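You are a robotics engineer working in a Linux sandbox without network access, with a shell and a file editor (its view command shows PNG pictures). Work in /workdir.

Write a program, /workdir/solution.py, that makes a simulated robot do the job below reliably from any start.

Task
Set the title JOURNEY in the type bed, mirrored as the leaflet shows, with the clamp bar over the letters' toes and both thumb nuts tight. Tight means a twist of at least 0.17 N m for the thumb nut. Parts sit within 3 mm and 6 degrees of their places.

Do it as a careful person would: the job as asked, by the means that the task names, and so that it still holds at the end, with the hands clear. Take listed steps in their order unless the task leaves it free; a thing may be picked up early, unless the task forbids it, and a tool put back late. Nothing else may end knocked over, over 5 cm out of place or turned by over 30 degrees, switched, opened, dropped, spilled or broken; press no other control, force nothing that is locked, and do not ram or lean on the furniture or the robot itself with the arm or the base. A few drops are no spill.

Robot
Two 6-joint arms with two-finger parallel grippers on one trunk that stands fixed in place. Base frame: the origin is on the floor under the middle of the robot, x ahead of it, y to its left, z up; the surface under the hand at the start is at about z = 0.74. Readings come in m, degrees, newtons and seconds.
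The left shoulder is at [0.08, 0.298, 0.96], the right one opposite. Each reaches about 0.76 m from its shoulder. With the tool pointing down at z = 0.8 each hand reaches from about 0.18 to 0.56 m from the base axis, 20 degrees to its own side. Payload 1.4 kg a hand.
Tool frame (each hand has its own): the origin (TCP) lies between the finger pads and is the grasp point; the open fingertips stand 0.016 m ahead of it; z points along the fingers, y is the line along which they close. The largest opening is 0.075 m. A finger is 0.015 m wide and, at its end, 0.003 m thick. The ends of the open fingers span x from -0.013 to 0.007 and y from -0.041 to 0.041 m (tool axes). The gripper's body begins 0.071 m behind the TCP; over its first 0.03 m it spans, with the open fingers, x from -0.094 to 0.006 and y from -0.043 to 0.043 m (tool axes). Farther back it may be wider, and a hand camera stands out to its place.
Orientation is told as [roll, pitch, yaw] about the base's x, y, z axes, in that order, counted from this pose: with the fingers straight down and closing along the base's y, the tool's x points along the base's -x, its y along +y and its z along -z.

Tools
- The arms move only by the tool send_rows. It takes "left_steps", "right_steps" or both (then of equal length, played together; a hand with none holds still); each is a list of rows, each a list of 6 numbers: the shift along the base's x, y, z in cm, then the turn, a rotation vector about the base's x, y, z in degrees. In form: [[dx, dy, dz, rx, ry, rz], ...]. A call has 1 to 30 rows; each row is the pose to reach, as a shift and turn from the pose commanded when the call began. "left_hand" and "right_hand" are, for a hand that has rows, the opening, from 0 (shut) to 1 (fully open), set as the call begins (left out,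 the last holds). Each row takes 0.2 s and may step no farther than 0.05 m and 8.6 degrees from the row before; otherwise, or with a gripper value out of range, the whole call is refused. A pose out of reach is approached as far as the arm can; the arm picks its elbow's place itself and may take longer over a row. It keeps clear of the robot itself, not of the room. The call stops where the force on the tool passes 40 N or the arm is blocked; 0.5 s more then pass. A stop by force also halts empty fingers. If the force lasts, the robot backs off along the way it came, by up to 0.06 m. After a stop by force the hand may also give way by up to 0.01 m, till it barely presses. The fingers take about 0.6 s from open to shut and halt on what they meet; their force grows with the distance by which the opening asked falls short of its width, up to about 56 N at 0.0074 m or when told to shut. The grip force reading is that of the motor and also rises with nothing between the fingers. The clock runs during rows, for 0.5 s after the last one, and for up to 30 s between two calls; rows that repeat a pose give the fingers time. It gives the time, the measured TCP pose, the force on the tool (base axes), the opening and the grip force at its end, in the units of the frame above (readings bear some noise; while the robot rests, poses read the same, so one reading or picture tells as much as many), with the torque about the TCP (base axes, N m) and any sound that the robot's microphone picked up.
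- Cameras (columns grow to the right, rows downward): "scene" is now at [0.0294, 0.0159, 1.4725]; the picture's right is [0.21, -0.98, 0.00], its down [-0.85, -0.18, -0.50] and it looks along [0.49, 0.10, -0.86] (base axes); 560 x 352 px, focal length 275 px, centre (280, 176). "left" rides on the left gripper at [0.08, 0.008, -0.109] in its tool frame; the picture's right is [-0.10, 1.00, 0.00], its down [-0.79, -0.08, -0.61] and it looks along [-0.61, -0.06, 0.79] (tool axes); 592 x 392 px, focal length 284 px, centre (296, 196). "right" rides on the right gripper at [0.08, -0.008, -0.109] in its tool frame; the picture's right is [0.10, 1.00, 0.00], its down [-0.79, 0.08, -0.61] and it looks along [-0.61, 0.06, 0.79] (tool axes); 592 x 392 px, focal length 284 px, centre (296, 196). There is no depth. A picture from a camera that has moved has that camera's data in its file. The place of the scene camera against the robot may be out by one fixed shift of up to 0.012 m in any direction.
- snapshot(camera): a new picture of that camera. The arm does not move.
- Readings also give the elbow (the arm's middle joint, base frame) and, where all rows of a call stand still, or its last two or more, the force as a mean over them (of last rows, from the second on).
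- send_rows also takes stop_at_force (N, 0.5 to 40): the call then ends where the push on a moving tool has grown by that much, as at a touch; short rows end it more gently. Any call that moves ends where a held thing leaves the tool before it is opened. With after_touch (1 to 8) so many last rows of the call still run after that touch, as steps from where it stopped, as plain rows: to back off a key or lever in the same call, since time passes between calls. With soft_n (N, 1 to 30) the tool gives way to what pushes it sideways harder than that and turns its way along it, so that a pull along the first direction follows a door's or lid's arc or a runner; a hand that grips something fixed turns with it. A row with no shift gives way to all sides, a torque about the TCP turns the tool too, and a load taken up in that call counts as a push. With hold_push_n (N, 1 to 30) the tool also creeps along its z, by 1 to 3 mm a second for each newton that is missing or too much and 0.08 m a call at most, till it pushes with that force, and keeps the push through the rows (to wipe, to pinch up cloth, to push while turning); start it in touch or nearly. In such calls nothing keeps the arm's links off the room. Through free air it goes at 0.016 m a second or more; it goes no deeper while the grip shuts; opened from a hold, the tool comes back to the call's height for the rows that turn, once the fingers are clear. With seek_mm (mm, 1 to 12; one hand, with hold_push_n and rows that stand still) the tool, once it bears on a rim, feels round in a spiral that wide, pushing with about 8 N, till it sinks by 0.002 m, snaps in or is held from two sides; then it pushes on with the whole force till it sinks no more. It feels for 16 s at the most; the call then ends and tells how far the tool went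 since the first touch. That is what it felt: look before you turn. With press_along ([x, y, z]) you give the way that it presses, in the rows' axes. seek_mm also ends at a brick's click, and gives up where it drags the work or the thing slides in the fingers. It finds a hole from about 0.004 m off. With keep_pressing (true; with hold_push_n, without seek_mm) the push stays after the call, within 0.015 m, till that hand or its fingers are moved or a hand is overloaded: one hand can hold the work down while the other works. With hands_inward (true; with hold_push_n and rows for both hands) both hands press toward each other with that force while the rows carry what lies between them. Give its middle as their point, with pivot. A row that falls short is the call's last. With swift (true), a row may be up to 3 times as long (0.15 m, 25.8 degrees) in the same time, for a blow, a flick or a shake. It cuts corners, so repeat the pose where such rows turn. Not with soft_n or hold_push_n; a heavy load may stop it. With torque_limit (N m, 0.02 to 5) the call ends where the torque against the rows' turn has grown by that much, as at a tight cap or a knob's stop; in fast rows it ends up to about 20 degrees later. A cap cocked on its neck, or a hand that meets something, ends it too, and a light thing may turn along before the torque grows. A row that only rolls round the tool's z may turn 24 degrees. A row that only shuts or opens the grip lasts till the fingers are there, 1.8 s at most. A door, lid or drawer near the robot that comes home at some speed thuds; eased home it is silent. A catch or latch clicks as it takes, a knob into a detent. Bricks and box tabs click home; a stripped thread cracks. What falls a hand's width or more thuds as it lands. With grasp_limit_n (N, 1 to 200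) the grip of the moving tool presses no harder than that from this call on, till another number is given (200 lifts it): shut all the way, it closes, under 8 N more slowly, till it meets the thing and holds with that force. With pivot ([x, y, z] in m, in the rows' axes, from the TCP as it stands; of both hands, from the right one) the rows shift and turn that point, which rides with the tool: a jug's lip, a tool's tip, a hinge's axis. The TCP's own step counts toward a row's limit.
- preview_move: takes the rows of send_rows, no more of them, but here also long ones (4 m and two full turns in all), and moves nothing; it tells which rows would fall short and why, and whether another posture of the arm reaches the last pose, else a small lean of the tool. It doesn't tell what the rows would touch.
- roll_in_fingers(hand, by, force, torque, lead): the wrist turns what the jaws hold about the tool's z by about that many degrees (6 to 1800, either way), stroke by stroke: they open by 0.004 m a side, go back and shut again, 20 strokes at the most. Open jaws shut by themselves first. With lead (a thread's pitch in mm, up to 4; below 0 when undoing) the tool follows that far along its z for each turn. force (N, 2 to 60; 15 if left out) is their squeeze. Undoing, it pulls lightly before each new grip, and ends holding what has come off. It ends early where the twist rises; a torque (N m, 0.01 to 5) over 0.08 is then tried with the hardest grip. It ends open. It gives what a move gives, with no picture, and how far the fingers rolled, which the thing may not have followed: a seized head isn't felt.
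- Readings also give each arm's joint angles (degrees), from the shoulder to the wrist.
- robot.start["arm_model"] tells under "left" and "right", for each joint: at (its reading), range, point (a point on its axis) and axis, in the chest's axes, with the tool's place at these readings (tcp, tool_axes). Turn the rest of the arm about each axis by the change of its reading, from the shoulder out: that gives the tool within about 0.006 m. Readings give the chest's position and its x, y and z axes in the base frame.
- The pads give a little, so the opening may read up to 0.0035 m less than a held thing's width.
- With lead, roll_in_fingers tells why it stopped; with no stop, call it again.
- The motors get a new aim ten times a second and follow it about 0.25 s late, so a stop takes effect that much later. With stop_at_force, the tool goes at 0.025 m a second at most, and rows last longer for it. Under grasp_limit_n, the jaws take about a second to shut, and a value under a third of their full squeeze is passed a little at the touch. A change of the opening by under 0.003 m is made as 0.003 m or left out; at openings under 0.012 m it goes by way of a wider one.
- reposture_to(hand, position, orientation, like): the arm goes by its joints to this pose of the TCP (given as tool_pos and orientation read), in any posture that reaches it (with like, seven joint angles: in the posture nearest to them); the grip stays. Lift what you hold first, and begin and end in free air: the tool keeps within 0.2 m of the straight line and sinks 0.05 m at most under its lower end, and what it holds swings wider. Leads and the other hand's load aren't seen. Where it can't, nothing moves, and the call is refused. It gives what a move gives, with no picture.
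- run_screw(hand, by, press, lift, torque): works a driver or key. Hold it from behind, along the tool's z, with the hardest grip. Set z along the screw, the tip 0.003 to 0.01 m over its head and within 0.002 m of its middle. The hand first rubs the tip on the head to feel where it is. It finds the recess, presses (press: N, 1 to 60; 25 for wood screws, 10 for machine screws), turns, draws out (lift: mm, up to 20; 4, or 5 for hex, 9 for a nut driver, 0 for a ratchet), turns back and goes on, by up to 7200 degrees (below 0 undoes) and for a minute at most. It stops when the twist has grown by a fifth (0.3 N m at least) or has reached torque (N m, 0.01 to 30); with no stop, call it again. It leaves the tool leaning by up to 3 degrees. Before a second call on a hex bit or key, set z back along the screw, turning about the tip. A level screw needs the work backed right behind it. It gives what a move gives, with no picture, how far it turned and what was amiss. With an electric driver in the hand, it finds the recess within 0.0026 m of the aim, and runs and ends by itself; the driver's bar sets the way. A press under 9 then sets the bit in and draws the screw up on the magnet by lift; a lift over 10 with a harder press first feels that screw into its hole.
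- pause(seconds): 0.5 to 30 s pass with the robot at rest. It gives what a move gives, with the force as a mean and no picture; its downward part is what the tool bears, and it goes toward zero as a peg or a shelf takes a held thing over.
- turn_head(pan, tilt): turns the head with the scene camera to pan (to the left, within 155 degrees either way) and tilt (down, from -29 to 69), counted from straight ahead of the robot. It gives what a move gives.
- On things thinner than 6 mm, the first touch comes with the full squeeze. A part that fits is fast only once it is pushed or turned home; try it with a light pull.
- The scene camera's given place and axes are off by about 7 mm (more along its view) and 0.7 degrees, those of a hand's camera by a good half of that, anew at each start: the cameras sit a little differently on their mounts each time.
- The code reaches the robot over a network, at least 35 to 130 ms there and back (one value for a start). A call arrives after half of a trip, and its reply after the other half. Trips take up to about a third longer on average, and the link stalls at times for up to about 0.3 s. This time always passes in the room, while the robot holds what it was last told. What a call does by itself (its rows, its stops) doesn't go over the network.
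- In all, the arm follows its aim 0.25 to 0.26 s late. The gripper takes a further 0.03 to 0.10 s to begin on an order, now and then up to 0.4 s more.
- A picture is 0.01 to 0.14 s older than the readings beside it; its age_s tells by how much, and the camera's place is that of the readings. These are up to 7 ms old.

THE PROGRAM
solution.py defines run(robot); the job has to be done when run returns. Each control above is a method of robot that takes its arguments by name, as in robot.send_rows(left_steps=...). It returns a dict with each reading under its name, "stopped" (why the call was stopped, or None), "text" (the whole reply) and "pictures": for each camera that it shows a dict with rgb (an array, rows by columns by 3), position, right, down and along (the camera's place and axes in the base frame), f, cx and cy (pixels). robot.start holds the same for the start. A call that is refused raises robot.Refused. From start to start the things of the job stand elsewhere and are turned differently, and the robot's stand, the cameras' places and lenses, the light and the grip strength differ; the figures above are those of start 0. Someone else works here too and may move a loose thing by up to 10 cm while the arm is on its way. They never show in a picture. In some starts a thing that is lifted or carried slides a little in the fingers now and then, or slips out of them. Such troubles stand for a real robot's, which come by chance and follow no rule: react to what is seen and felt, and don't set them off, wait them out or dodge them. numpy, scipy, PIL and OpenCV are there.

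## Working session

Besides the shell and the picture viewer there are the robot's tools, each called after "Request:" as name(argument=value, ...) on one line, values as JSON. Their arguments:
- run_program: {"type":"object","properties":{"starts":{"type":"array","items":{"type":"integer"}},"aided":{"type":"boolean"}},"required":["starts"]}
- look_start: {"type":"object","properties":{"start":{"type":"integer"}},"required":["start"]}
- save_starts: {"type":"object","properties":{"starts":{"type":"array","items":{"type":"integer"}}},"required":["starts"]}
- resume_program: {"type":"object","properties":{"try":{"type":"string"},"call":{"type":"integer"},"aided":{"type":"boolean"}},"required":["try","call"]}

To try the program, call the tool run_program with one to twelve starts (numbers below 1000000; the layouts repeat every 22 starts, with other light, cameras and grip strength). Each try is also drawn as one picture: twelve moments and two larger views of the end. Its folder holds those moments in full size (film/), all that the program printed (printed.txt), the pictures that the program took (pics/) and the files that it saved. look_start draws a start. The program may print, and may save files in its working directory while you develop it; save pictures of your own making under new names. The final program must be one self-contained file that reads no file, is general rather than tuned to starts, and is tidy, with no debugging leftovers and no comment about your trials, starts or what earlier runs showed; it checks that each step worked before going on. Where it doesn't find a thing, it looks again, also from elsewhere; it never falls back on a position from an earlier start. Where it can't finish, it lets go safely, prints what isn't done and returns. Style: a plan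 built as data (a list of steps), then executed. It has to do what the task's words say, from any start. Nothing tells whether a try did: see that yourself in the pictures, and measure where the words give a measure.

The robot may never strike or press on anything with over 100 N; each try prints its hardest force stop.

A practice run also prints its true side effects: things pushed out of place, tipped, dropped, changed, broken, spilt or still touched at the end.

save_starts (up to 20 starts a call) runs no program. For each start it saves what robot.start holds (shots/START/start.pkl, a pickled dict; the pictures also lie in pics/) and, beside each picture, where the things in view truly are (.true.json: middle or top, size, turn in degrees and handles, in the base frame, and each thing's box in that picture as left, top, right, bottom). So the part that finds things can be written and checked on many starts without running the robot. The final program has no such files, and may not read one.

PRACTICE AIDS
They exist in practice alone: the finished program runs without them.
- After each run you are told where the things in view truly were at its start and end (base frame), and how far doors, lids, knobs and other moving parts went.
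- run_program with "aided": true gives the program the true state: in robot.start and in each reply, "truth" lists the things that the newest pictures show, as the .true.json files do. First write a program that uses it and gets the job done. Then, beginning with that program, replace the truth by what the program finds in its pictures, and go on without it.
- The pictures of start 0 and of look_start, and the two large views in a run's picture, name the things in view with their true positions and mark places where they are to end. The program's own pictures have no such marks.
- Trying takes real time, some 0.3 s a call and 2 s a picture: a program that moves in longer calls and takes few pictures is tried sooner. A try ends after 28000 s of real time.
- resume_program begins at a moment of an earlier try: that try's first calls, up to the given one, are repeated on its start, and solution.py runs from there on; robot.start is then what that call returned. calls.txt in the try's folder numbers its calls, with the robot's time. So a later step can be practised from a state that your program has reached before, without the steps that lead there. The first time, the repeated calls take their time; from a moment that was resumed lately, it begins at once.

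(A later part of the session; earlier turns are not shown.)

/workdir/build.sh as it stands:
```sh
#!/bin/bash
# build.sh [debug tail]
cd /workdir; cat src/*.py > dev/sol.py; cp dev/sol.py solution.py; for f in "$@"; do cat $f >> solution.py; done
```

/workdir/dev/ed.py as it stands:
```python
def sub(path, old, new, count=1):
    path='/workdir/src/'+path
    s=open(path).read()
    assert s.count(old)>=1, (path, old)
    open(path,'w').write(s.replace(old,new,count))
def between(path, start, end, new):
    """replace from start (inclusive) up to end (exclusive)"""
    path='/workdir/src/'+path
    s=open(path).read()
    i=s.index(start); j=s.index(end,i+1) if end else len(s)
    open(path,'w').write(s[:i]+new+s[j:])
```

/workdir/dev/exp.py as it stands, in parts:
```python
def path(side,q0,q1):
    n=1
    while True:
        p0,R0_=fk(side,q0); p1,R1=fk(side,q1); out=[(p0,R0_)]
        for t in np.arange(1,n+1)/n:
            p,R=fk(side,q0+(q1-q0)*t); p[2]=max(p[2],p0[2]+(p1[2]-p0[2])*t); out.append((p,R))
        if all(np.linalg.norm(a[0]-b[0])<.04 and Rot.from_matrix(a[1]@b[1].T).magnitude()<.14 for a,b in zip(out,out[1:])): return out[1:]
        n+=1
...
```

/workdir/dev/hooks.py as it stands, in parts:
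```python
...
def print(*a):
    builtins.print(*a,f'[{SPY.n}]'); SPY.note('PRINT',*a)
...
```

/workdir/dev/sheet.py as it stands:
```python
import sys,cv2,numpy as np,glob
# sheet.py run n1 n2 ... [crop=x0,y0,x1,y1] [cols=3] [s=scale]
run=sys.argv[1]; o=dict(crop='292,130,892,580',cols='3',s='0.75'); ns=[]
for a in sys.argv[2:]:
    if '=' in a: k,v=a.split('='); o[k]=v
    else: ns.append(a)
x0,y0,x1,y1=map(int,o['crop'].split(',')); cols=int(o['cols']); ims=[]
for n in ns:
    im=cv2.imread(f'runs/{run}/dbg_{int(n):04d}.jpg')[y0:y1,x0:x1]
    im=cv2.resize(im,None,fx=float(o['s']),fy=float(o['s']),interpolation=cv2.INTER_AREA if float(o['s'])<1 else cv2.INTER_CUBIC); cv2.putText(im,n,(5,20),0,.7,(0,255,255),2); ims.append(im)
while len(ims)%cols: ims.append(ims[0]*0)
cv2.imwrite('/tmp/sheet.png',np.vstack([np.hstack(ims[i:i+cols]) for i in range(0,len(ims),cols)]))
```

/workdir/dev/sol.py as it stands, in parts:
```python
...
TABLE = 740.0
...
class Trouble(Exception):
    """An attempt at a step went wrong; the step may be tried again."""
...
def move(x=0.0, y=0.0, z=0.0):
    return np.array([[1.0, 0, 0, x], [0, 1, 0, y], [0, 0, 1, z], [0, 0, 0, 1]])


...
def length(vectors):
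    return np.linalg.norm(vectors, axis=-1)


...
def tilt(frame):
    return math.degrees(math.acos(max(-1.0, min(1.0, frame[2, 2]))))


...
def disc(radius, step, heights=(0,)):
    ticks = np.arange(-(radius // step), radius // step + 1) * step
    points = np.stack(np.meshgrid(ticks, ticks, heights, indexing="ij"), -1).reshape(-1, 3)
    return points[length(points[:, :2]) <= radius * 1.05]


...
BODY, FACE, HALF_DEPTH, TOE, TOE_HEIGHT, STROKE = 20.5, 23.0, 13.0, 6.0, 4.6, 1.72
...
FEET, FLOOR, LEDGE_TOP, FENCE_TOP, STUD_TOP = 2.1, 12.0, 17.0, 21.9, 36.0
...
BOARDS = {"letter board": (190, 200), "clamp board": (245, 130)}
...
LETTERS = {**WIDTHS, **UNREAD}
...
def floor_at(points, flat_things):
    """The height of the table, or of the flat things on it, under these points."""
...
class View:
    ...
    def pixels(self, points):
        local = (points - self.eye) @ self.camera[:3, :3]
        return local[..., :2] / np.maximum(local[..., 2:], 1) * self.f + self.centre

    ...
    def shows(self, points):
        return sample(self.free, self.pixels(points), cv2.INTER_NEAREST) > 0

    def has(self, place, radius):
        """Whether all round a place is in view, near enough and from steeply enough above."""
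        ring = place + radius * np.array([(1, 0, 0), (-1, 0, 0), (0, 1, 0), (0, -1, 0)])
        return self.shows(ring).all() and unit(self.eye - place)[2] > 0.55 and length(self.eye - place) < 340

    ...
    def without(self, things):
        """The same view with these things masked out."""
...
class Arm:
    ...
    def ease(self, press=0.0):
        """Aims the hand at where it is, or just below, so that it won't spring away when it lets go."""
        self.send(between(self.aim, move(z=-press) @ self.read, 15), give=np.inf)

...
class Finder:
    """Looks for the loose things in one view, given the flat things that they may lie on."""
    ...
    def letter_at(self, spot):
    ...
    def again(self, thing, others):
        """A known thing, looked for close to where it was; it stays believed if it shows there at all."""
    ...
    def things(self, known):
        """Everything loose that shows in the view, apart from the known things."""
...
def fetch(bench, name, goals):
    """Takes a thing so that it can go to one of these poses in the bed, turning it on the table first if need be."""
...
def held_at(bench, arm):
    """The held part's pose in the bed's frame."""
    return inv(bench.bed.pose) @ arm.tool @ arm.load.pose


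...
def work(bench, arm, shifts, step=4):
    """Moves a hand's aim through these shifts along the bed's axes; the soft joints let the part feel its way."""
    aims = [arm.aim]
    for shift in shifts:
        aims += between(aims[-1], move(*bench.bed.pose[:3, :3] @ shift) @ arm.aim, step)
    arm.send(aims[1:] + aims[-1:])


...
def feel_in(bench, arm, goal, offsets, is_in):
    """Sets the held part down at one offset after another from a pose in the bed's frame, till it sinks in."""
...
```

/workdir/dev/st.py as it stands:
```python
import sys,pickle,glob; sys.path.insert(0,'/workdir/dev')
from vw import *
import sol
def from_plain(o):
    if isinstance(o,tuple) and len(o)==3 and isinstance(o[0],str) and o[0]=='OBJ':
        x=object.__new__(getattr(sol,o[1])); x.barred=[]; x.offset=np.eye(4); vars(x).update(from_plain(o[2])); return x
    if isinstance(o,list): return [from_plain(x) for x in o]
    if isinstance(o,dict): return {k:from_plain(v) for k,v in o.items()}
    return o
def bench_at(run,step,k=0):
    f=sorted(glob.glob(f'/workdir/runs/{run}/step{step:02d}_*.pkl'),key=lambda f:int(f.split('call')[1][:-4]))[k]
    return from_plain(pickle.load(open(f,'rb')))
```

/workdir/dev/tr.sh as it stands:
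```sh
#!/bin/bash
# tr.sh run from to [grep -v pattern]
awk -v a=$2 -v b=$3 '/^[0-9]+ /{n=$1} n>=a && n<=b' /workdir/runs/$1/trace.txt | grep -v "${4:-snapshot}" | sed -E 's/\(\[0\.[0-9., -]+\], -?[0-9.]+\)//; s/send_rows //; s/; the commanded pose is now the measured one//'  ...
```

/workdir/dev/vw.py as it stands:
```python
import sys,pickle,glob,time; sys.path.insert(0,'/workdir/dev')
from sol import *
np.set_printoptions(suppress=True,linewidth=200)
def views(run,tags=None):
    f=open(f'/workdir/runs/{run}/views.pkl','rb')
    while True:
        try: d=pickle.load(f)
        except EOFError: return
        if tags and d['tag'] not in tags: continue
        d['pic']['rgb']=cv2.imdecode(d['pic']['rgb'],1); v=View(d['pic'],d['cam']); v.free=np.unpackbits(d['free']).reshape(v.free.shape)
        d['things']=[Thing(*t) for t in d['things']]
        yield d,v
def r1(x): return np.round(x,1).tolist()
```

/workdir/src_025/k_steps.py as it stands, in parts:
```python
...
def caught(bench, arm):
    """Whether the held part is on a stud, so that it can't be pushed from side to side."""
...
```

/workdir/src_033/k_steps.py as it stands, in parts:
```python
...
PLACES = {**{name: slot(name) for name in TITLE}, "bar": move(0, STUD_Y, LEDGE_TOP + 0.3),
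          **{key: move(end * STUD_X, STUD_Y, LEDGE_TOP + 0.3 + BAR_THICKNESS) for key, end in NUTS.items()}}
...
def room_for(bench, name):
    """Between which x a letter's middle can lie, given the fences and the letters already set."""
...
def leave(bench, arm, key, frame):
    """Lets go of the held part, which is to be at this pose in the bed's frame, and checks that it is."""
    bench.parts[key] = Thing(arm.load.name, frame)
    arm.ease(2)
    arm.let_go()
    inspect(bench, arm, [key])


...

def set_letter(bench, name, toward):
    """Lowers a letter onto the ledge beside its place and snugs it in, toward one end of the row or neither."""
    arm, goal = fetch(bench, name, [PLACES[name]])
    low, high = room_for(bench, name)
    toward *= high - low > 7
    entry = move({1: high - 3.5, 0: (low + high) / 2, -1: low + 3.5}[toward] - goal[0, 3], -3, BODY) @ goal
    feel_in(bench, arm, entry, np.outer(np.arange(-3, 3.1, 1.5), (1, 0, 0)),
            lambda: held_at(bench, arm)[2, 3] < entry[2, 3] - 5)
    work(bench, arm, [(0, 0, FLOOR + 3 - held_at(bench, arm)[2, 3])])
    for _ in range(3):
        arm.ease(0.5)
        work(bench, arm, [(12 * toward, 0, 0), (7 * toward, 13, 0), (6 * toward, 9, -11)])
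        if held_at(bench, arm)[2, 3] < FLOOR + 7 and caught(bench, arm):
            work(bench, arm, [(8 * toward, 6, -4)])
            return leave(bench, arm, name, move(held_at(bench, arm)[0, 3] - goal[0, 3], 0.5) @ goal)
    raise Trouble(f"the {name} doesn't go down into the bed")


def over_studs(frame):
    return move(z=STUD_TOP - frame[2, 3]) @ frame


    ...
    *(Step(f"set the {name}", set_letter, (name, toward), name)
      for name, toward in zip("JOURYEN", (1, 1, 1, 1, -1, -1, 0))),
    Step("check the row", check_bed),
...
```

```bash
cd /workdir; grep "# plan [EN]" runs/033_start80/trace.txt; python3 dev/sheet.py 033_start80 587 crop=292,130,892,680 cols=1 s=1.3
```

```text
   # plan E [586.1, 94.8, 758.1] w 26.0 tilt 30 grip [-8.0, 0.0, 24.1] [0.5, 0.0, -0.9] drop [335.0, 192.0, 740.0]
   # plan E [332.0, 192.0, 751.5] w 18.0 tilt 0 grip [-0.0, -3.0, 22.2] [0.0, 0.0, -1.0] drop [334.1, 189.9, 740.0]
   # plan E [332.0, 192.0, 751.5] w 26.0 tilt 30 grip [10.5, -0.0, 28.4] [-0.5, 0.0, -0.9] drop None
   # plan E [332.0, 192.0, 751.5] w 26.0 tilt 30 grip [10.5, -0.0, 28.4] [-0.5, 0.0, -0.9] drop None
   # plan N [270.8, 134.5, 750.0] w 26.0 tilt 1 grip [3.0, -0.0, 23.2] [0.0, 0.0, -1.0] drop [329.0, 168.0, 740.0]
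   # plan N [332.0, 168.0, 751.5] w 26.0 tilt 20 grip [7.2, -0.0, 30.0] [-0.3, 0.0, -0.9] drop None
```

View /tmp/sheet.png

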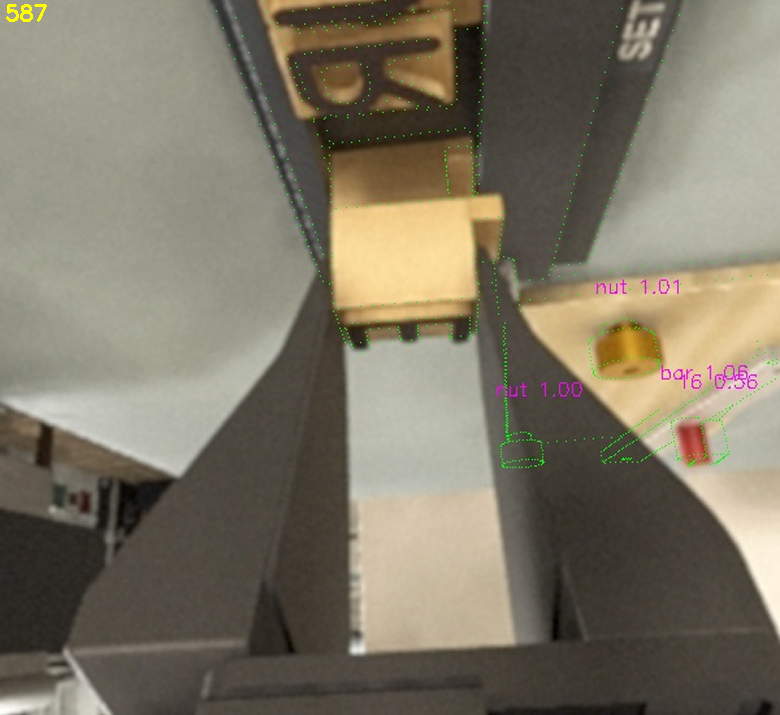

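```bash
cd /workdir; cat > /tmp/e4.py <<'EOF'
import sys; sys.path.insert(0,'/workdir/dev')
from ed import *
K='k_steps.py'
between(K,'def set_letter','def over_studs','''def set_letter(bench, name, toward):
    """Lowers a letter onto the ledge, slides it back and down into the bed, and snugs it toward one end of the row."""
    arm, goal = fetch(bench, name, [PLACES[name]])
    low, high = room_for(bench, name)
    margin = min(7, (high - low) / 2)
    entry = move((high - margin if toward > 0 else low + margin) - goal[0, 3], -3, BODY) @ goal
    feel_in(bench, arm, entry, np.outer(np.arange(-3, 3.1, 1.5), (1, 0, 0)),
            lambda: held_at(bench, arm)[2, 3] < entry[2, 3] - 5)
    work(bench, arm, [(0, 0, FLOOR + 3 - held_at(bench, arm)[2, 3])])
    for push in (12, 16, 20):
        arm.ease(0.5)
        back = goal[1, 3] + push - held_at(bench, arm)[1, 3]
        work(bench, arm, [(0, back, 0), (0, back - 3, -11)])
        if held_at(bench, arm)[2, 3] < FLOOR + 7 and caught(bench, arm):
            work(bench, arm, [(0, 4, -5), (toward * (margin + 11), 4, -5)])
            return leave(bench, arm, name, move(held_at(bench, arm)[0, 3] - goal[0, 3], 0.5) @ goal)
    raise Trouble(f"the {name} doesn't go down into the bed")


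''')
sub(K,"(1, 1, 1, 1, -1, -1, 0)","(1, 1, 1, 1, -1, -1, 1)")
EOF
python3 /tmp/e4.py; W=200 dev/tr.sh 033_start86 118 200 "snapshot\|reach miss" | grep "#" | head -50
```

```text
   # held [-0.0, 0.2, 0.1, 60.7, 11.7, 25.2] lag [0.3, 0.1, -0.1, -0.4, -0.2, -3.9]
   # held [-0.1, 0.1, 0.1, 61.1, 11.1, 18.1] lag [0.4, 0.2, -0.1, -0.7, 0.3, -7.0]
   # held [-1.2, 0.3, -0.1, 65.2, 16.1, 13.1] lag [1.1, -0.2, 0.2, 1.6, 3.3, -6.5]
   # held [-2.8, -0.2, -0.2, 65.5, 16.6, 14.1] lag [1.5, 0.4, 0.2, -0.1, 9.7, -0.2]
   # held [-0.1, 1.0, -0.2, 63.7, 12.7, 14.4] lag [-1.2, -0.7, 0.1, 1.3, -7.0, -0.2]
   # held [-0.9, 0.2, -0.1, 65.3, 15.1, 13.3] lag [-0.3, 0.1, 0.0, 0.0, 1.2, 0.8]
   # caught True
   # held [-1.8, 1.1, -0.3, 66.2, 16.8, 12.9] lag [0.5, -0.8, 0.3, 6.7, 4.8, -2.8]
   # bed True 0.72 [366.7, -61.1, 740.4] -0.54 0.05  
   # part J [-0.7, 0.5, -2.0, -0.2, 0.2, 2.0] 0.86
   # STEP 5 set the O
   # plan O [413.5, 319.5, 759.6] w 26.0 tilt 10 grip [-6.6, 0.0, 30.4] [0.2, 0.0, -1.0] drop None
   # look N:0.90@[298, 310, 751]/0 R:0.80@[539, 257, 757]/0 O:0.85@[414, 323, 760]/0 S:0.74@[496, 304, 760]/0 E:0.70@[539, 374, 749]/90
   # PRINT Trying to set the O: the left arm was held up (stopped in row 5 (left hand): the held thing left the tool).
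   # STEP 3 have the bed in order
   # bed True 0.68 [364.6, -59.7, 740.2] -0.64 0.12  
   # part J [1.1, 0.7, -0.7, 0.7, -0.9, 1.0] 0.85
   # STEP 5 set the O
   # plan letter 24 wide [627.9, 239.8, 756.0] w 20.5 tilt 30 grip [11.9, 3.4, 10.2] [-0.9, -0.5, 0.0] drop [334.9, 156.5, 756.2]
   # look S:0.87@[498, 301, 762]/0 R:0.76@[539, 252, 761]/1 E:0.74@[541, 371, 751]/89 24:0.88@[628, 240, 757]/90
   # load letter 24 wide 0.82 change [0.0, -0.7, -0.4, -0.9, -1.1, 4.6] gap 22.6 z 786.6 [0.626, 0.239, 0.782]
   # plan letter 24 wide [332.0, 168.0, 753.9] w 26.0 tilt 40 grip [8.4, 0.0, 25.1] [-0.8, 0.0, -0.6] drop [331.8, 172.1, 742.9]
   # look Y:0.93@[333, 165, 751]/90
   # look A:0.74@[432, 184, 760]/0 U:0.88@[568, 176, 757]/0 S:0.80@[494, 303, 759]/1 R:0.73@[538, 253, 755]/0 E:0.73@[535, 371, 750]/90
   # look N:0.84@[298, 306, 749]/1
   # look A:0.78@[428, 183, 760]/0 S:0.85@[492, 301, 759]/1 R:0.76@[534, 251, 756]/0
   # look Y:0.93@[333, 165, 751]/90 S:0.85@[492, 301, 759]/1 A:0.79@[430, 184, 761]/1 E:0.72@[539, 373, 751]/90
   # look S:0.91@[498, 302, 763]/1 R:0.84@[540, 253, 758]/0 E:0.74@[541, 372, 749]/90
   # look S:0.82@[496, 304, 760]/1 Y:0.72@[335, 169, 751]/90 R:0.82@[539, 255, 758]/1 E:0.76@[538, 373, 752]/90
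   # look E:0.76@[538, 373, 752]/90 N:0.98@[298, 309, 753]/0 A:0.81@[431, 185, 759]/0 R:0.72@[538, 255, 758]/0
   # look S:0.87@[494, 302, 759]/1 E:0.72@[538, 371, 745]/90
```

```bash
cd /workdir; W=170 dev/tr.sh 033_start86 130 141 ; W=150 dev/tr.sh 033_start86 200 700 "snapshot\|reach miss" | grep "# plan\|PRINT\|# load"| cut -c1-150 | head -50
```

```text
   # bed True 0.72 [366.7, -61.1, 740.4] -0.54 0.05  
   # part J [-0.7, 0.5, -2.0, -0.2, 0.2, 2.0] 0.86
   # STEP 5 set the O
   # plan O [413.5, 319.5, 759.6] w 26.0 tilt 10 grip [-6.6, 0.0, 30.4] [0.2, 0.0, -1.0] drop None
131 17r[-0.46, 35.96, -0.54, -0.64, 0.73, 87.95] left_hand=0.493 [0.4117, 0.3042, 0.8202] [0.8, 0.9, -0.1] 0.0363 
   # look N:0.90@[298, 310, 751]/0 R:0.80@[539, 257, 757]/0 O:0.85@[414, 323, 760]/0 S:0.74@[496, 304, 760]/0 E:0.70@[539, 374, 749]/90
133 5r[0.13, 0.86, -2.07, 0.66, -0.17, 0.22] [0.4134, 0.3131, 0.8031] [-0.4, -0.1, 0.1] 0.0363 
134 2r[-0.03, -0.02, -0.25, -0.02, 0.24, -0.19] [0.414, 0.313, 0.8006] [0.1, -0.3, 0.3] 0.0363 
   # reach miss [0.0, -0.3, 0.3, 1.0, 0.2, 1.0] lag [0.2, 0.4, -0.1, -1.0, 0.7, -2.2]
135 5r[-0.07, 0.39, -2.29, -0.0, 0.36, -0.27] [0.4132, 0.3163, 0.7768] [-0.4, 0.2, 0.3] 0.0363 
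   # reach miss [0.0, 0.1, -0.2, -0.1, -0.6, -0.8] lag [0.2, 0.3, 0.2, -0.9, 1.3, -1.3]
136 3r[0.0, 0.0, 0.0, 0.0, 0.0, 0.0] grasp_limit_n=25 left_hand=0.0 [0.4143, 0.3165, 0.7774] [-0.1, -0.2, 1.5] 0.0254 
137 5r[0.18, -0.12, 3.82, -0.17, -0.55, -0.23] [0.4128, 0.3157, 0.8125] [-0.4, 0.4, -1.9] 0.0164 stopped in row 5 (left hand): the held thing left the tool
   # PRINT Trying to set the O: the left arm was held up (stopped in row 5 (left hand): the held thing left the tool).
138 pause seconds=0.5 [0.2195, -0.5297, 0.9496] [0.5, -0.1, -0.3] 0.075 
139 1r[-0.05, 0.0, -0.04, 0.0, 0.1, 0.02] [0.4123, 0.3156, 0.8121] [0.7, 0.7, -0.5] 0.0 
140 3r[0.0, 0.0, 0.0, 0.0, 0.0, 0.0] left_hand=0.147 [0.4123, 0.3156, 0.8121] [-1.0, 0.7, 0.3] 0.0109 
141 5r[-0.05, -0.86, 4.45, -0.06, -0.05, -0.01] [0.4111, 0.3077, 0.8543] [-0.2, 0.1, 0.3] 0.0109 
   # plan letter 16 wide [532.2, 370.2, 749.1] w 26.0 tilt 50 grip [-11.9, 0.0, 24.4] [0.6, -0.0, -0.8] drop [339.9, 96.2, 741.9]
   # plan letter 16 wide [531.9, 370.3, 749.4] w 26.0 tilt 50 grip [-11.9, 0.0, 24.4] [0.6, -0.0, -0.8] drop [339.9, 96.2, 741.9]
   # plan letter 22 wide [539.2, 368.8, 751.8] w 26.0 tilt 40 grip [-10.3, 0.0, 22.8] [0.8, -0.0, -0.6] drop [287.0, 230.8, 742.7]
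   # plan letter 16 wide [532.4, 370.8, 749.4] w 26.0 tilt 50 grip [-11.9, 0.0, 24.4] [0.6, -0.0, -0.8] drop [339.9, 96.2, 741.9]
   # plan letter 16 wide [532.1, 370.8, 749.5] w 26.0 tilt 50 grip [-11.9, 0.0, 24.4] [0.6, -0.0, -0.8] drop [339.9, 96.2, 741.9]
   # plan letter 24 wide [539.2, 369.0, 751.7] w 26.0 tilt 40 grip [-10.3, 0.0, 22.8] [0.8, -0.0, -0.6] drop [281.0, 225.2, 742.9]
   # plan letter 24 wide [539.1, 370.8, 751.5] w 26.0 tilt 40 grip [-10.3, 0.0, 22.8] [0.8, -0.0, -0.6] drop [281.0, 225.2, 742.9]
   # plan letter 24 wide [539.1, 370.6, 751.2] w 26.0 tilt 40 grip [-10.3, 0.0, 22.8] [0.8, -0.0, -0.6] drop [281.0, 225.2, 742.9]
   # PRINT Trying to set the O: the O couldn't be taken the right way up.
   # plan letter 24 wide [539.7, 368.9, 751.3] w 26.0 tilt 40 grip [-10.3, 0.0, 22.8] [0.8, -0.0, -0.6] drop [281.0, 225.2, 742.9]
   # plan letter 22 wide [539.0, 370.8, 751.3] w 26.0 tilt 40 grip [-10.3, 0.0, 22.8] [0.8, -0.0, -0.6] drop [287.0, 230.8, 742.7]
   # plan letter 16 wide [532.4, 370.0, 749.1] w 26.0 tilt 50 grip [-11.9, 0.0, 24.4] [0.6, -0.0, -0.8] drop [339.9, 96.2, 741.9]
   # plan letter 16 wide [531.6, 370.2, 749.5] w 26.0 tilt 50 grip [-11.9, 0.0, 24.4] [0.6, -0.0, -0.8] drop [339.9, 96.2, 741.9]
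   # plan letter 16 wide [532.2, 369.7, 749.5] w 26.0 tilt 50 grip [-11.9, 0.0, 24.4] [0.6, -0.0, -0.8] drop [339.9, 96.2, 741.9]
   # plan letter 16 wide [532.0, 370.3, 749.2] w 26.0 tilt 50 grip [-11.9, 0.0, 24.4] [0.6, -0.0, -0.8] drop [339.9, 96.2, 741.9]
   # plan letter 16 wide [531.8, 370.0, 749.4] w 26.0 tilt 50 grip [-11.9, 0.0, 24.4] [0.6, -0.0, -0.8] drop [339.9, 96.2, 741.9]
   # plan letter 16 wide [532.3, 370.3, 749.1] w 26.0 tilt 50 grip [-11.9, 0.0, 24.4] [0.6, -0.0, -0.8] drop [339.9, 96.2, 741.9]
   # plan letter 16 wide [532.3, 370.5, 749.2] w 26.0 tilt 50 grip [-11.9, 0.0, 24.4] [0.6, -0.0, -0.8] drop [339.9, 96.2, 741.9]
   # plan letter 16 wide [532.1, 370.4, 749.3] w 26.0 tilt 50 grip [-11.9, 0.0, 24.4] [0.6, -0.0, -0.8] drop [339.9, 96.2, 741.9]
   # PRINT Trying to set the O: the O couldn't be taken the right way up.
   # plan letter 16 wide [539.2, 369.8, 748.8] w 26.0 tilt 40 grip [-12.2, 0.0, 24.4] [0.8, -0.0, -0.6] drop [299.0, 230.8, 741.9]
   # plan letter 24 wide [540.9, 374.1, 751.9] w 26.0 tilt 40 grip [-10.3, 0.0, 22.8] [0.8, -0.0, -0.6] drop [287.0, 230.8, 742.9]
   # plan letter 20 wide [538.5, 369.2, 754.2] w 20.0 tilt 37 grip [0.0, 11.9, 13.7] [-0.0, -0.9, -0.5] drop [332.0, 101.7, 744.6]
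   # plan letter 18 wide [540.9, 370.5, 748.8] w 26.0 tilt 50 grip [-11.9, 0.0, 24.4] [0.6, -0.0, -0.8] drop [339.9, 96.2, 742.2]
   # plan letter 16 wide [532.3, 370.5, 749.3] w 26.0 tilt 50 grip [-11.9, 0.0, 24.4] [0.6, -0.0, -0.8] drop [339.9, 96.2, 741.9]
   # plan letter 16 wide [532.4, 370.1, 749.2] w 26.0 tilt 50 grip [-11.9, 0.0, 24.4] [0.6, -0.0, -0.8] drop [339.9, 96.2, 741.9]
   # plan letter 16 wide [532.3, 370.3, 749.7] w 26.0 tilt 30 grip [-12.4, 0.0, 20.8] [0.9, 0.0, -0.5] drop [347.0, 98.8, 741.9]
   # load letter 16 wide 0.78 change [0.0, -0.8, -0.0, 0.8, 0.1, -2.7] gap 25.4 z 781.7 [0.539, 0.367, 0.779]
   # PRINT Trying to set the O: the left arm was held up (stopped in row 3 (left hand): the held thing left the tool).
   # plan letter 24 wide [331.9, 175.4, 752.3] w 32.0 tilt 10 grip [11.3, -3.0, 9.6] [-1.0, 0.0, -0.2] drop [335.0, 216.5, 752.0]
   # plan letter 18 wide [347.7, 145.3, 757.7] w 32.0 tilt 28 grip [-7.3, -3.0, -5.4] [0.8, -0.0, 0.6] drop [341.0, 84.8, 753.7]
   # plan letter 18 wide [346.6, 143.3, 751.7] w 32.0 tilt 40 grip [-11.9, -3.0, -5.0] [0.6, 0.0, 0.8] drop [334.0, 90.2, 753.7]
   # load letter 18 wide 0.78 change [0.0, 0.5, -0.1, -0.5, 0.2, 2.0] gap 31.3 z 786.5 [0.349, 0.143, 0.785]
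   # plan letter 18 wide [344.0, 96.0, 751.6] w 20.5 tilt 0 grip [-12.0, 3.0, 10.2] [1.0, -0.0, 0.0] drop [341.0, 84.5, 749.0]
   # plan letter 16 wide [340.6, 93.6, 752.2] w 20.5 tilt 10 grip [-15.3, 0.3, 10.2] [1.0, 0.2, -0.0] drop [341.0, 84.5, 748.0]
   # load letter 16 wide 0.77 change [-0.0, 3.2, 0.3, -1.1, -1.0, -1.9] gap 22.6 z 786.2 [0.341, 0.089, 0.782]
   # plan letter 16 wide [344.0, 96.0, 748.0] w 26.0 tilt 50 grip [-11.9, 0.0, 24.4] [0.6, -0.0, -0.8] drop [339.9, 96.2, 741.9]
   # PRINT Trying to set the O: the O is not to be seen.
```

```bash
cd /workdir; cat > /tmp/t13.py <<'EOF'
import sys; sys.path.insert(0,'/workdir/dev')
from vw import *
for d,v in views('033_start86',['look']):
    if 137<d['n']<720:
        T=[t for t in d['truth'] if 'wood' in t['name'] and abs(t['size'][0]-.022)<1e-3 and t['centre'][0]>.35]
        for t in T:
            p=np.array(t['centre'])*1000
            if v.has(p,9): print(d['n'],r1(p),t['yaw'],t['tilt'],r1(v.pixels(p)),[ (x.name,round(x.score,2)) for x in d['things'] if length(x.middle-p)<20])
EOF
python3 /tmp/t13.py | head -40;  W=250 dev/tr.sh 033_start86 675 720 | grep "# plan\|# look"
```

```text
181 [413.0, 287.0, 759.0] 111.0 90 [279.8, 75.9] []
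187 [413.0, 287.0, 759.0] 111.0 90 [164.8, 103.7] []
189 [413.0, 287.0, 759.0] 111.0 90 [357.1, 112.8] []
195 [413.0, 287.0, 759.0] 111.0 90 [254.3, 123.7] []
197 [413.0, 287.0, 759.0] 111.0 90 [325.1, 187.2] []
202 [413.0, 287.0, 759.0] 111.0 90 [417.3, 76.9] [('letter 24 wide', np.float64(0.6))]
213 [413.0, 287.0, 759.0] 111.0 90 [177.8, 68.4] []
229 [413.0, 287.0, 759.0] 111.0 90 [180.7, 67.3] []
252 [413.0, 287.0, 759.0] 111.0 90 [178.5, 68.9] []
268 [413.0, 287.0, 759.0] 111.0 90 [178.5, 67.7] []
329 [413.0, 287.0, 759.0] 111.0 90 [178.6, 69.8] []
345 [413.0, 287.0, 759.0] 111.0 90 [178.6, 68.4] []
361 [413.0, 287.0, 759.0] 111.0 90 [180.8, 68.2] []
377 [413.0, 287.0, 759.0] 111.0 90 [179.2, 67.0] []
393 [413.0, 287.0, 759.0] 111.0 90 [178.3, 68.7] []
409 [413.0, 287.0, 759.0] 111.0 90 [178.9, 67.7] []
425 [413.0, 287.0, 759.0] 111.0 90 [177.8, 68.2] []
441 [413.0, 287.0, 759.0] 111.0 90 [179.1, 67.9] []
468 [413.0, 287.0, 759.0] 111.0 90 [179.5, 68.1] []
478 [413.0, 287.0, 759.0] 111.0 90 [342.5, 179.2] []
494 [413.0, 287.0, 759.0] 111.0 90 [178.8, 68.5] []
525 [413.0, 287.0, 759.0] 111.0 90 [179.2, 68.7] []
541 [413.0, 287.0, 759.0] 111.0 90 [178.8, 70.3] []
557 [413.0, 287.0, 759.0] 111.0 90 [178.3, 67.0] []
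560 [413.0, 287.0, 759.0] 111.0 90 [567.6, 34.9] []
652 [413.0, 287.0, 759.0] 111.0 90 [178.3, 69.3] []
654 [413.0, 287.0, 759.0] 111.0 90 [259.8, 223.1] []
658 [413.0, 287.0, 759.0] 111.0 90 [515.1, 52.7] [('letter 22 wide', np.float64(0.59))]
669 [413.0, 287.0, 759.0] 111.0 90 [177.2, 69.5] []
671 [413.0, 287.0, 759.0] 111.0 90 [262.0, 223.3] [('letter 22 wide', np.float64(0.56))]
675 [413.0, 287.0, 759.0] 111.0 90 [516.8, 51.5] []
695 [413.0, 287.0, 759.0] 111.0 90 [176.7, 70.1] []
697 [413.0, 287.0, 759.0] 111.0 90 [259.6, 224.4] []
701 [413.0, 287.0, 759.0] 111.0 90 [516.7, 52.5] [('letter 24 wide', np.float64(0.62))]
712 [413.0, 287.0, 759.0] 111.0 90 [176.0, 70.5] []
714 [413.0, 287.0, 759.0] 111.0 90 [259.3, 223.0] [('letter 20 wide', np.float64(0.56))]
718 [413.0, 287.0, 759.0] 111.0 90 [517.7, 51.6] [('letter 22 wide', np.float64(0.69))]
   # look S:0.86@[497, 302, 759]/1
   # look E:0.81@[347, 95, 751]/89
   # look N:0.97@[296, 307, 751]/0 S:0.82@[492, 302, 758]/1
   # look U:0.90@[568, 173, 758]/1 R:0.89@[537, 252, 755]/0 A:0.83@[431, 181, 761]/0 Y:0.85@[334, 175, 753]/90
   # look U:0.98@[569, 174, 758]/1 N:0.95@[296, 307, 754]/1 R:0.82@[536, 253, 757]/0 S:0.77@[494, 302, 759]/0
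   # look 24:0.62@[406, 293, 761]/90 S:0.85@[497, 302, 760]/1
   # look E:0.80@[347, 94, 752]/89
   # look N:0.96@[296, 307, 750]/0 S:0.78@[492, 302, 758]/1
   # look U:0.92@[568, 173, 758]/1 A:0.85@[431, 181, 762]/0 R:0.86@[538, 252, 756]/0 Y:0.86@[334, 175, 753]/90 20:0.56@[407, 282, 761]/167
   # look U:0.98@[568, 174, 758]/1 N:0.97@[295, 307, 754]/1 R:0.78@[536, 253, 757]/0 S:0.78@[494, 302, 757]/0 24:0.58@[413, 284, 769]/85
   # look S:0.85@[497, 302, 760]/1 22:0.69@[413, 288, 762]/90
   # plan letter 22 wide [413.2, 288.0, 762.2] w 26.0 tilt 40 grip [10.3, 0.0, 22.8] [-0.8, 0.0, -0.6] drop [263.0, 153.2, 742.7]
```

```bash
cd /workdir; python3 dev/sheet.py 033_start86 181 195 197 654 crop=250,30,850,520 cols=4 s=0.75
```

```text
(no output)
```

View /tmp/sheet.png

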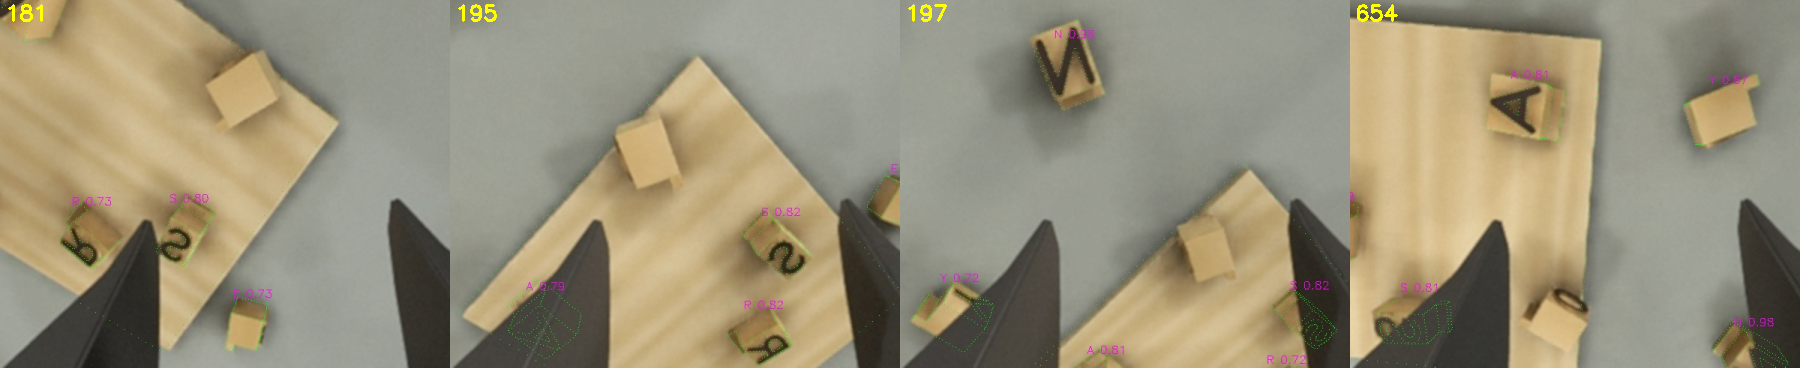

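```bash
cd /workdir; ./build.sh; cat > /tmp/t14.py <<'EOF'
import sys; sys.path.insert(0,'/workdir/dev')
from st import *
out=[]
for run in sorted(glob.glob('/workdir/runs/033_*')+glob.glob('/workdir/runs/029_*')):
    run=run.split('/')[-1]
    try: b=bench_at(run,1)
    except Exception: continue
    cnt=collections.Counter()
    for d,v in views(run,['look']):
        flat=[t for t in d['things'] if t.name in BOARDS or t.name=='bed']
        brd=[t for t in flat if t.name=='letter board']
        T=[]
        for t in d['truth'] or []:
            p=np.array(t['centre'])*1000
            if 'letter' in t['name'] and 'board' not in t['name'] and v.has(p,16) and brd and floor_at(p,brd)>TABLE and t['tilt']>60 and v.shows(p+disc(16,4)).all():
                key=tuple((p//15).astype(int))
                if cnt[key]<(12 if run=='033_start86' else 4): T.append((p,t)); cnt[key]+=1
        if T: out.append((run,d['n'],d,T,b.overview))
pickle.dump(out,open('/tmp/d14.pkl','wb'))
print(len(out),sum(len(o[3]) for o in out))
hit=collections.Counter()
for run,n,d,T,ov in out:
    for p,t in T:
        s=max([x.score for x in d['things'] if length(x.middle-p)<12 and x.name in LETTERS]+[0])
        hit[(run,tuple(p.round().astype(int).tolist()),t['tilt'])]
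        print(run[-7:],n,p.round().astype(int).tolist(),t['tilt'],round(s,2),end=' | ')
EOF
OMP_NUM_THREADS=1 python3 /tmp/t14.py
```

```text
12 12
start86 181 [413, 287, 759] 90 0 | start86 187 [413, 287, 759] 90 0 | start86 189 [413, 287, 759] 90 0 | start86 195 [413, 287, 759] 90 0 | start86 197 [413, 287, 759] 90 0 | start86 202 [413, 287, 759] 90 0.6 | start86 213 [413, 287, 759] 90 0 | start86 229 [413, 287, 759] 90 0 | start86 252 [413, 287, 759] 90 0 | start86 268 [413, 287, 759] 90 0 | start86 329 [413, 287, 759] 90 0 | start86 345 [413, 287, 759] 90 0 | 
```

```bash
cd /workdir; cat > /tmp/t15.py <<'EOF'
import sys; sys.path.insert(0,'/workdir/dev')
from st import *
b=bench_at('033_start86',1); p=np.array([413,287,759.])
ims=[]
for d,v in views('033_start86',['look']):
    if d['n'] not in (181,187,189,195,197,202,213,478,654,658,718): continue
    flat=[t for t in d['things'] if t.name in BOARDS or t.name=='bed']
    F=Finder(v,flat,b.overview,False)
    t0=time.time(); th=F.letter_at(p+(2,4,1)); 
    green=np.log(v.colour[...,1])
    warm=(v.warmth>0.33)&(v.free>0)
    off=v.without([t for t in flat if t.name in BOARDS]).free>0
    g=ndimage.gaussian_gradient_magnitude(green,1)
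    rel=green-np.percentile(green[warm&~off],65)
    u=v.pixels(p).astype(int)
    sl=np.s_[max(0,u[1]-50):max(0,u[1]-50)+100,u[0]-50:u[0]+50]
    ims.append(np.vstack([np.asarray(v.picture['rgb'])[sl][...,::-1],np.dstack([np.clip(g[sl]*4000,0,255).astype(np.uint8)]*3),np.dstack([np.clip(200+rel[sl]*500,0,255).astype(np.uint8)]*3)]))
    print(d['n'],th.name,round(th.score,2),r1(th.middle),round(tilt(th.pose)),round(time.time()-t0,1),'grad on board pct',np.percentile(g[warm&~off],(50,75,90)).round(3))
cv2.imwrite('/tmp/sheet.png',cv2.resize(np.hstack(ims),None,fx=1.6,fy=1.6))
EOF
OMP_NUM_THREADS=1 python3 /tmp/t15.py
```

```text
181 letter 24 wide 0.73 [409.7, 289.5, 761.1] 90 0.4 grad on board pct [0.01  0.02  0.047]
187 letter 24 wide 0.62 [408.3, 287.6, 759.3] 90 0.2 grad on board pct [0.01  0.019 0.041]
189 letter 22 wide 0.64 [409.9, 291.0, 762.3] 90 0.2 grad on board pct [0.009 0.016 0.039]
195 letter 24 wide 0.73 [411.3, 290.8, 761.7] 90 0.2 grad on board pct [0.01  0.019 0.041]
197 letter 22 wide 0.61 [410.5, 291.0, 760.8] 90 0.2 grad on board pct [0.013 0.026 0.054]
202 letter 22 wide 0.72 [410.8, 286.6, 762.2] 90 0.2 grad on board pct [0.008 0.015 0.036]
213 letter 24 wide 0.65 [408.5, 288.6, 759.1] 90 0.2 grad on board pct [0.009 0.019 0.043]
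478 letter 24 wide 0.71 [412.4, 287.6, 760.2] 90 0.2 grad on board pct [0.009 0.017 0.041]
654 letter 24 wide 0.62 [410.5, 286.4, 759.8] 90 0.3 grad on board pct [0.009 0.02  0.054]
658 letter 22 wide 0.7 [413.1, 287.9, 762.1] 90 0.2 grad on board pct [0.008 0.016 0.035]
718 letter 22 wide 0.69 [413.2, 288.0, 762.2] 90 0.2 grad on board pct [0.008 0.016 0.034]
```

View /tmp/sheet.png

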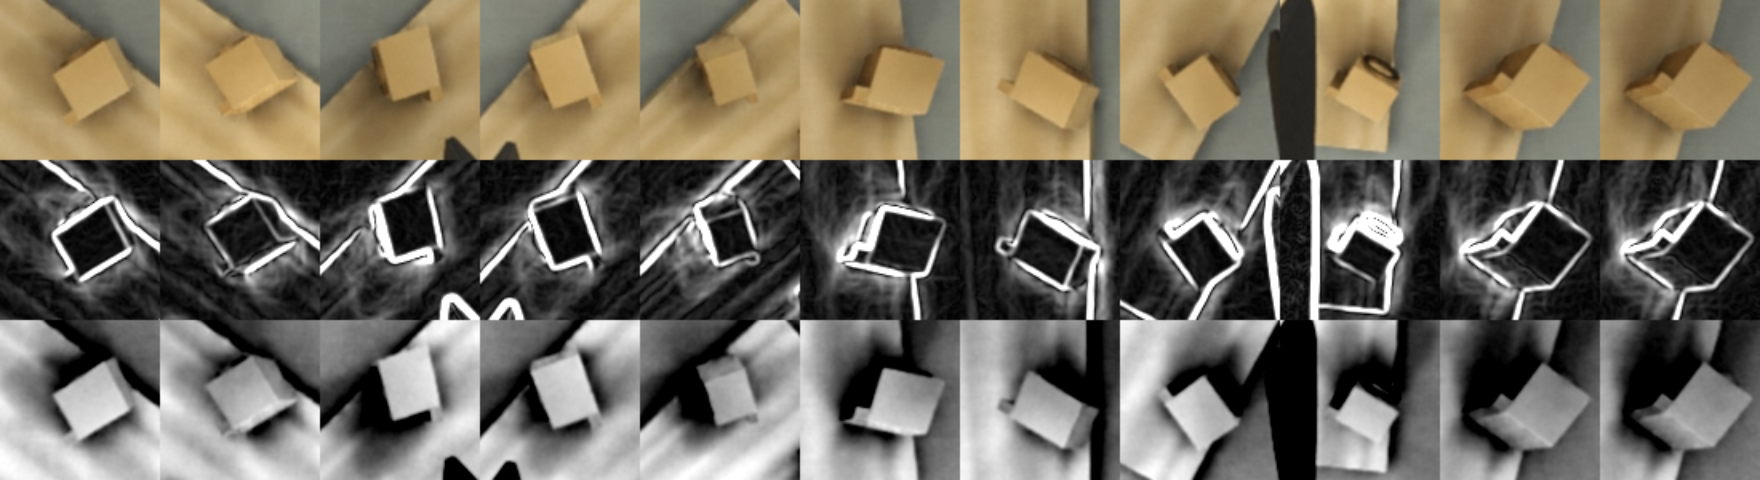

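```bash
cd /workdir; cat > /tmp/t16.py <<'EOF'
import sys; sys.path.insert(0,'/workdir/dev')
from st import *
b=bench_at('033_start86',1); p=np.array([540,368,749.]); old=None; k=0
for d,v in views('033_start86',['look']):
    if d['n']>330: break
    cur=[t for t in d['things'] if length(t.middle-p)<14]
    if old and cur and old.name=='E' and cur[0].name!='E':
        flat=[t for t in d['things'] if t.name in BOARDS or t.name=='bed']
        F=Finder(v,flat,b.overview,False)
        a=F.again(old,[]); r=[t for t in F.things([]) if length(t.middle-p)<14]
        print(d['n'],'old',round(old.score,2),r1(old.middle),'again',round(a.score,2),round(a.evidence),[(t.name,round(t.score,2),round(t.evidence),r1(t.middle)) for t in r],'now',cur[0].name,round(cur[0].score,2),v.has(old.middle,16))
    old=cur[0] if cur else None
EOF
OMP_NUM_THREADS=1 python3 /tmp/t16.py;  W=250 dev/tr.sh 033_start86 200 236 | grep "# plan\|# look" | cut -c1-170
```

```text
213 old 0.78 [537.7, 368.7, 749.3] again 0.72 56 [('letter 16 wide', np.float64(0.74), 59, [532.2, 370.2, 749.1])] now letter 16 wide 0.74 True
229 old 0.73 [540.1, 367.2, 748.5] again 0.72 56 [('letter 16 wide', np.float64(0.72), 58, [531.9, 370.3, 749.4])] now letter 16 wide 0.72 True
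252 old 0.79 [540.2, 369.2, 749.2] again 0.72 57 [('letter 16 wide', np.float64(0.75), 62, [532.4, 370.8, 749.4])] now letter 16 wide 0.75 True
268 old 0.77 [539.8, 367.4, 748.7] again 0.72 56 [('letter 16 wide', np.float64(0.74), 59, [532.1, 370.8, 749.5])] now letter 16 wide 0.74 True
329 old 0.78 [540.1, 368.1, 748.9] again 0.72 53 [('letter 16 wide', np.float64(0.74), 59, [532.4, 370.0, 749.1])] now letter 16 wide 0.74 True
   # look S:0.87@[494, 302, 759]/1 E:0.72@[538, 371, 745]/90
   # look R:0.89@[537, 251, 758]/0 S:0.85@[495, 300, 761]/0 E:0.78@[538, 369, 749]/90 24:0.60@[405, 289, 760]/90
   # look nut:0.95@[426, -267, 760]/0
   # look N:0.99@[296, 307, 751]/0 S:0.82@[492, 302, 757]/0 16:0.74@[532, 370, 749]/90
   # plan letter 16 wide [532.2, 370.2, 749.1] w 26.0 tilt 50 grip [-11.9, 0.0, 24.4] [0.6, -0.0, -0.8] drop [339.9, 96.2, 741.9]
   # look E:0.73@[540, 367, 748]/90
   # look nut:0.94@[426, -267, 759]/0
   # look N:0.95@[296, 307, 751]/0 S:0.80@[492, 302, 758]/1 16:0.72@[532, 370, 749]/90
   # plan letter 16 wide [531.9, 370.3, 749.4] w 26.0 tilt 50 grip [-11.9, 0.0, 24.4] [0.6, -0.0, -0.8] drop [339.9, 96.2, 741.9]
   # look 
   # look 22:0.87@[539, 369, 752]/90
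   # plan letter 22 wide [539.2, 368.8, 751.8] w 26.0 tilt 40 grip [-10.3, 0.0, 22.8] [0.8, -0.0, -0.6] drop [287.0, 230.8, 742.7]
```

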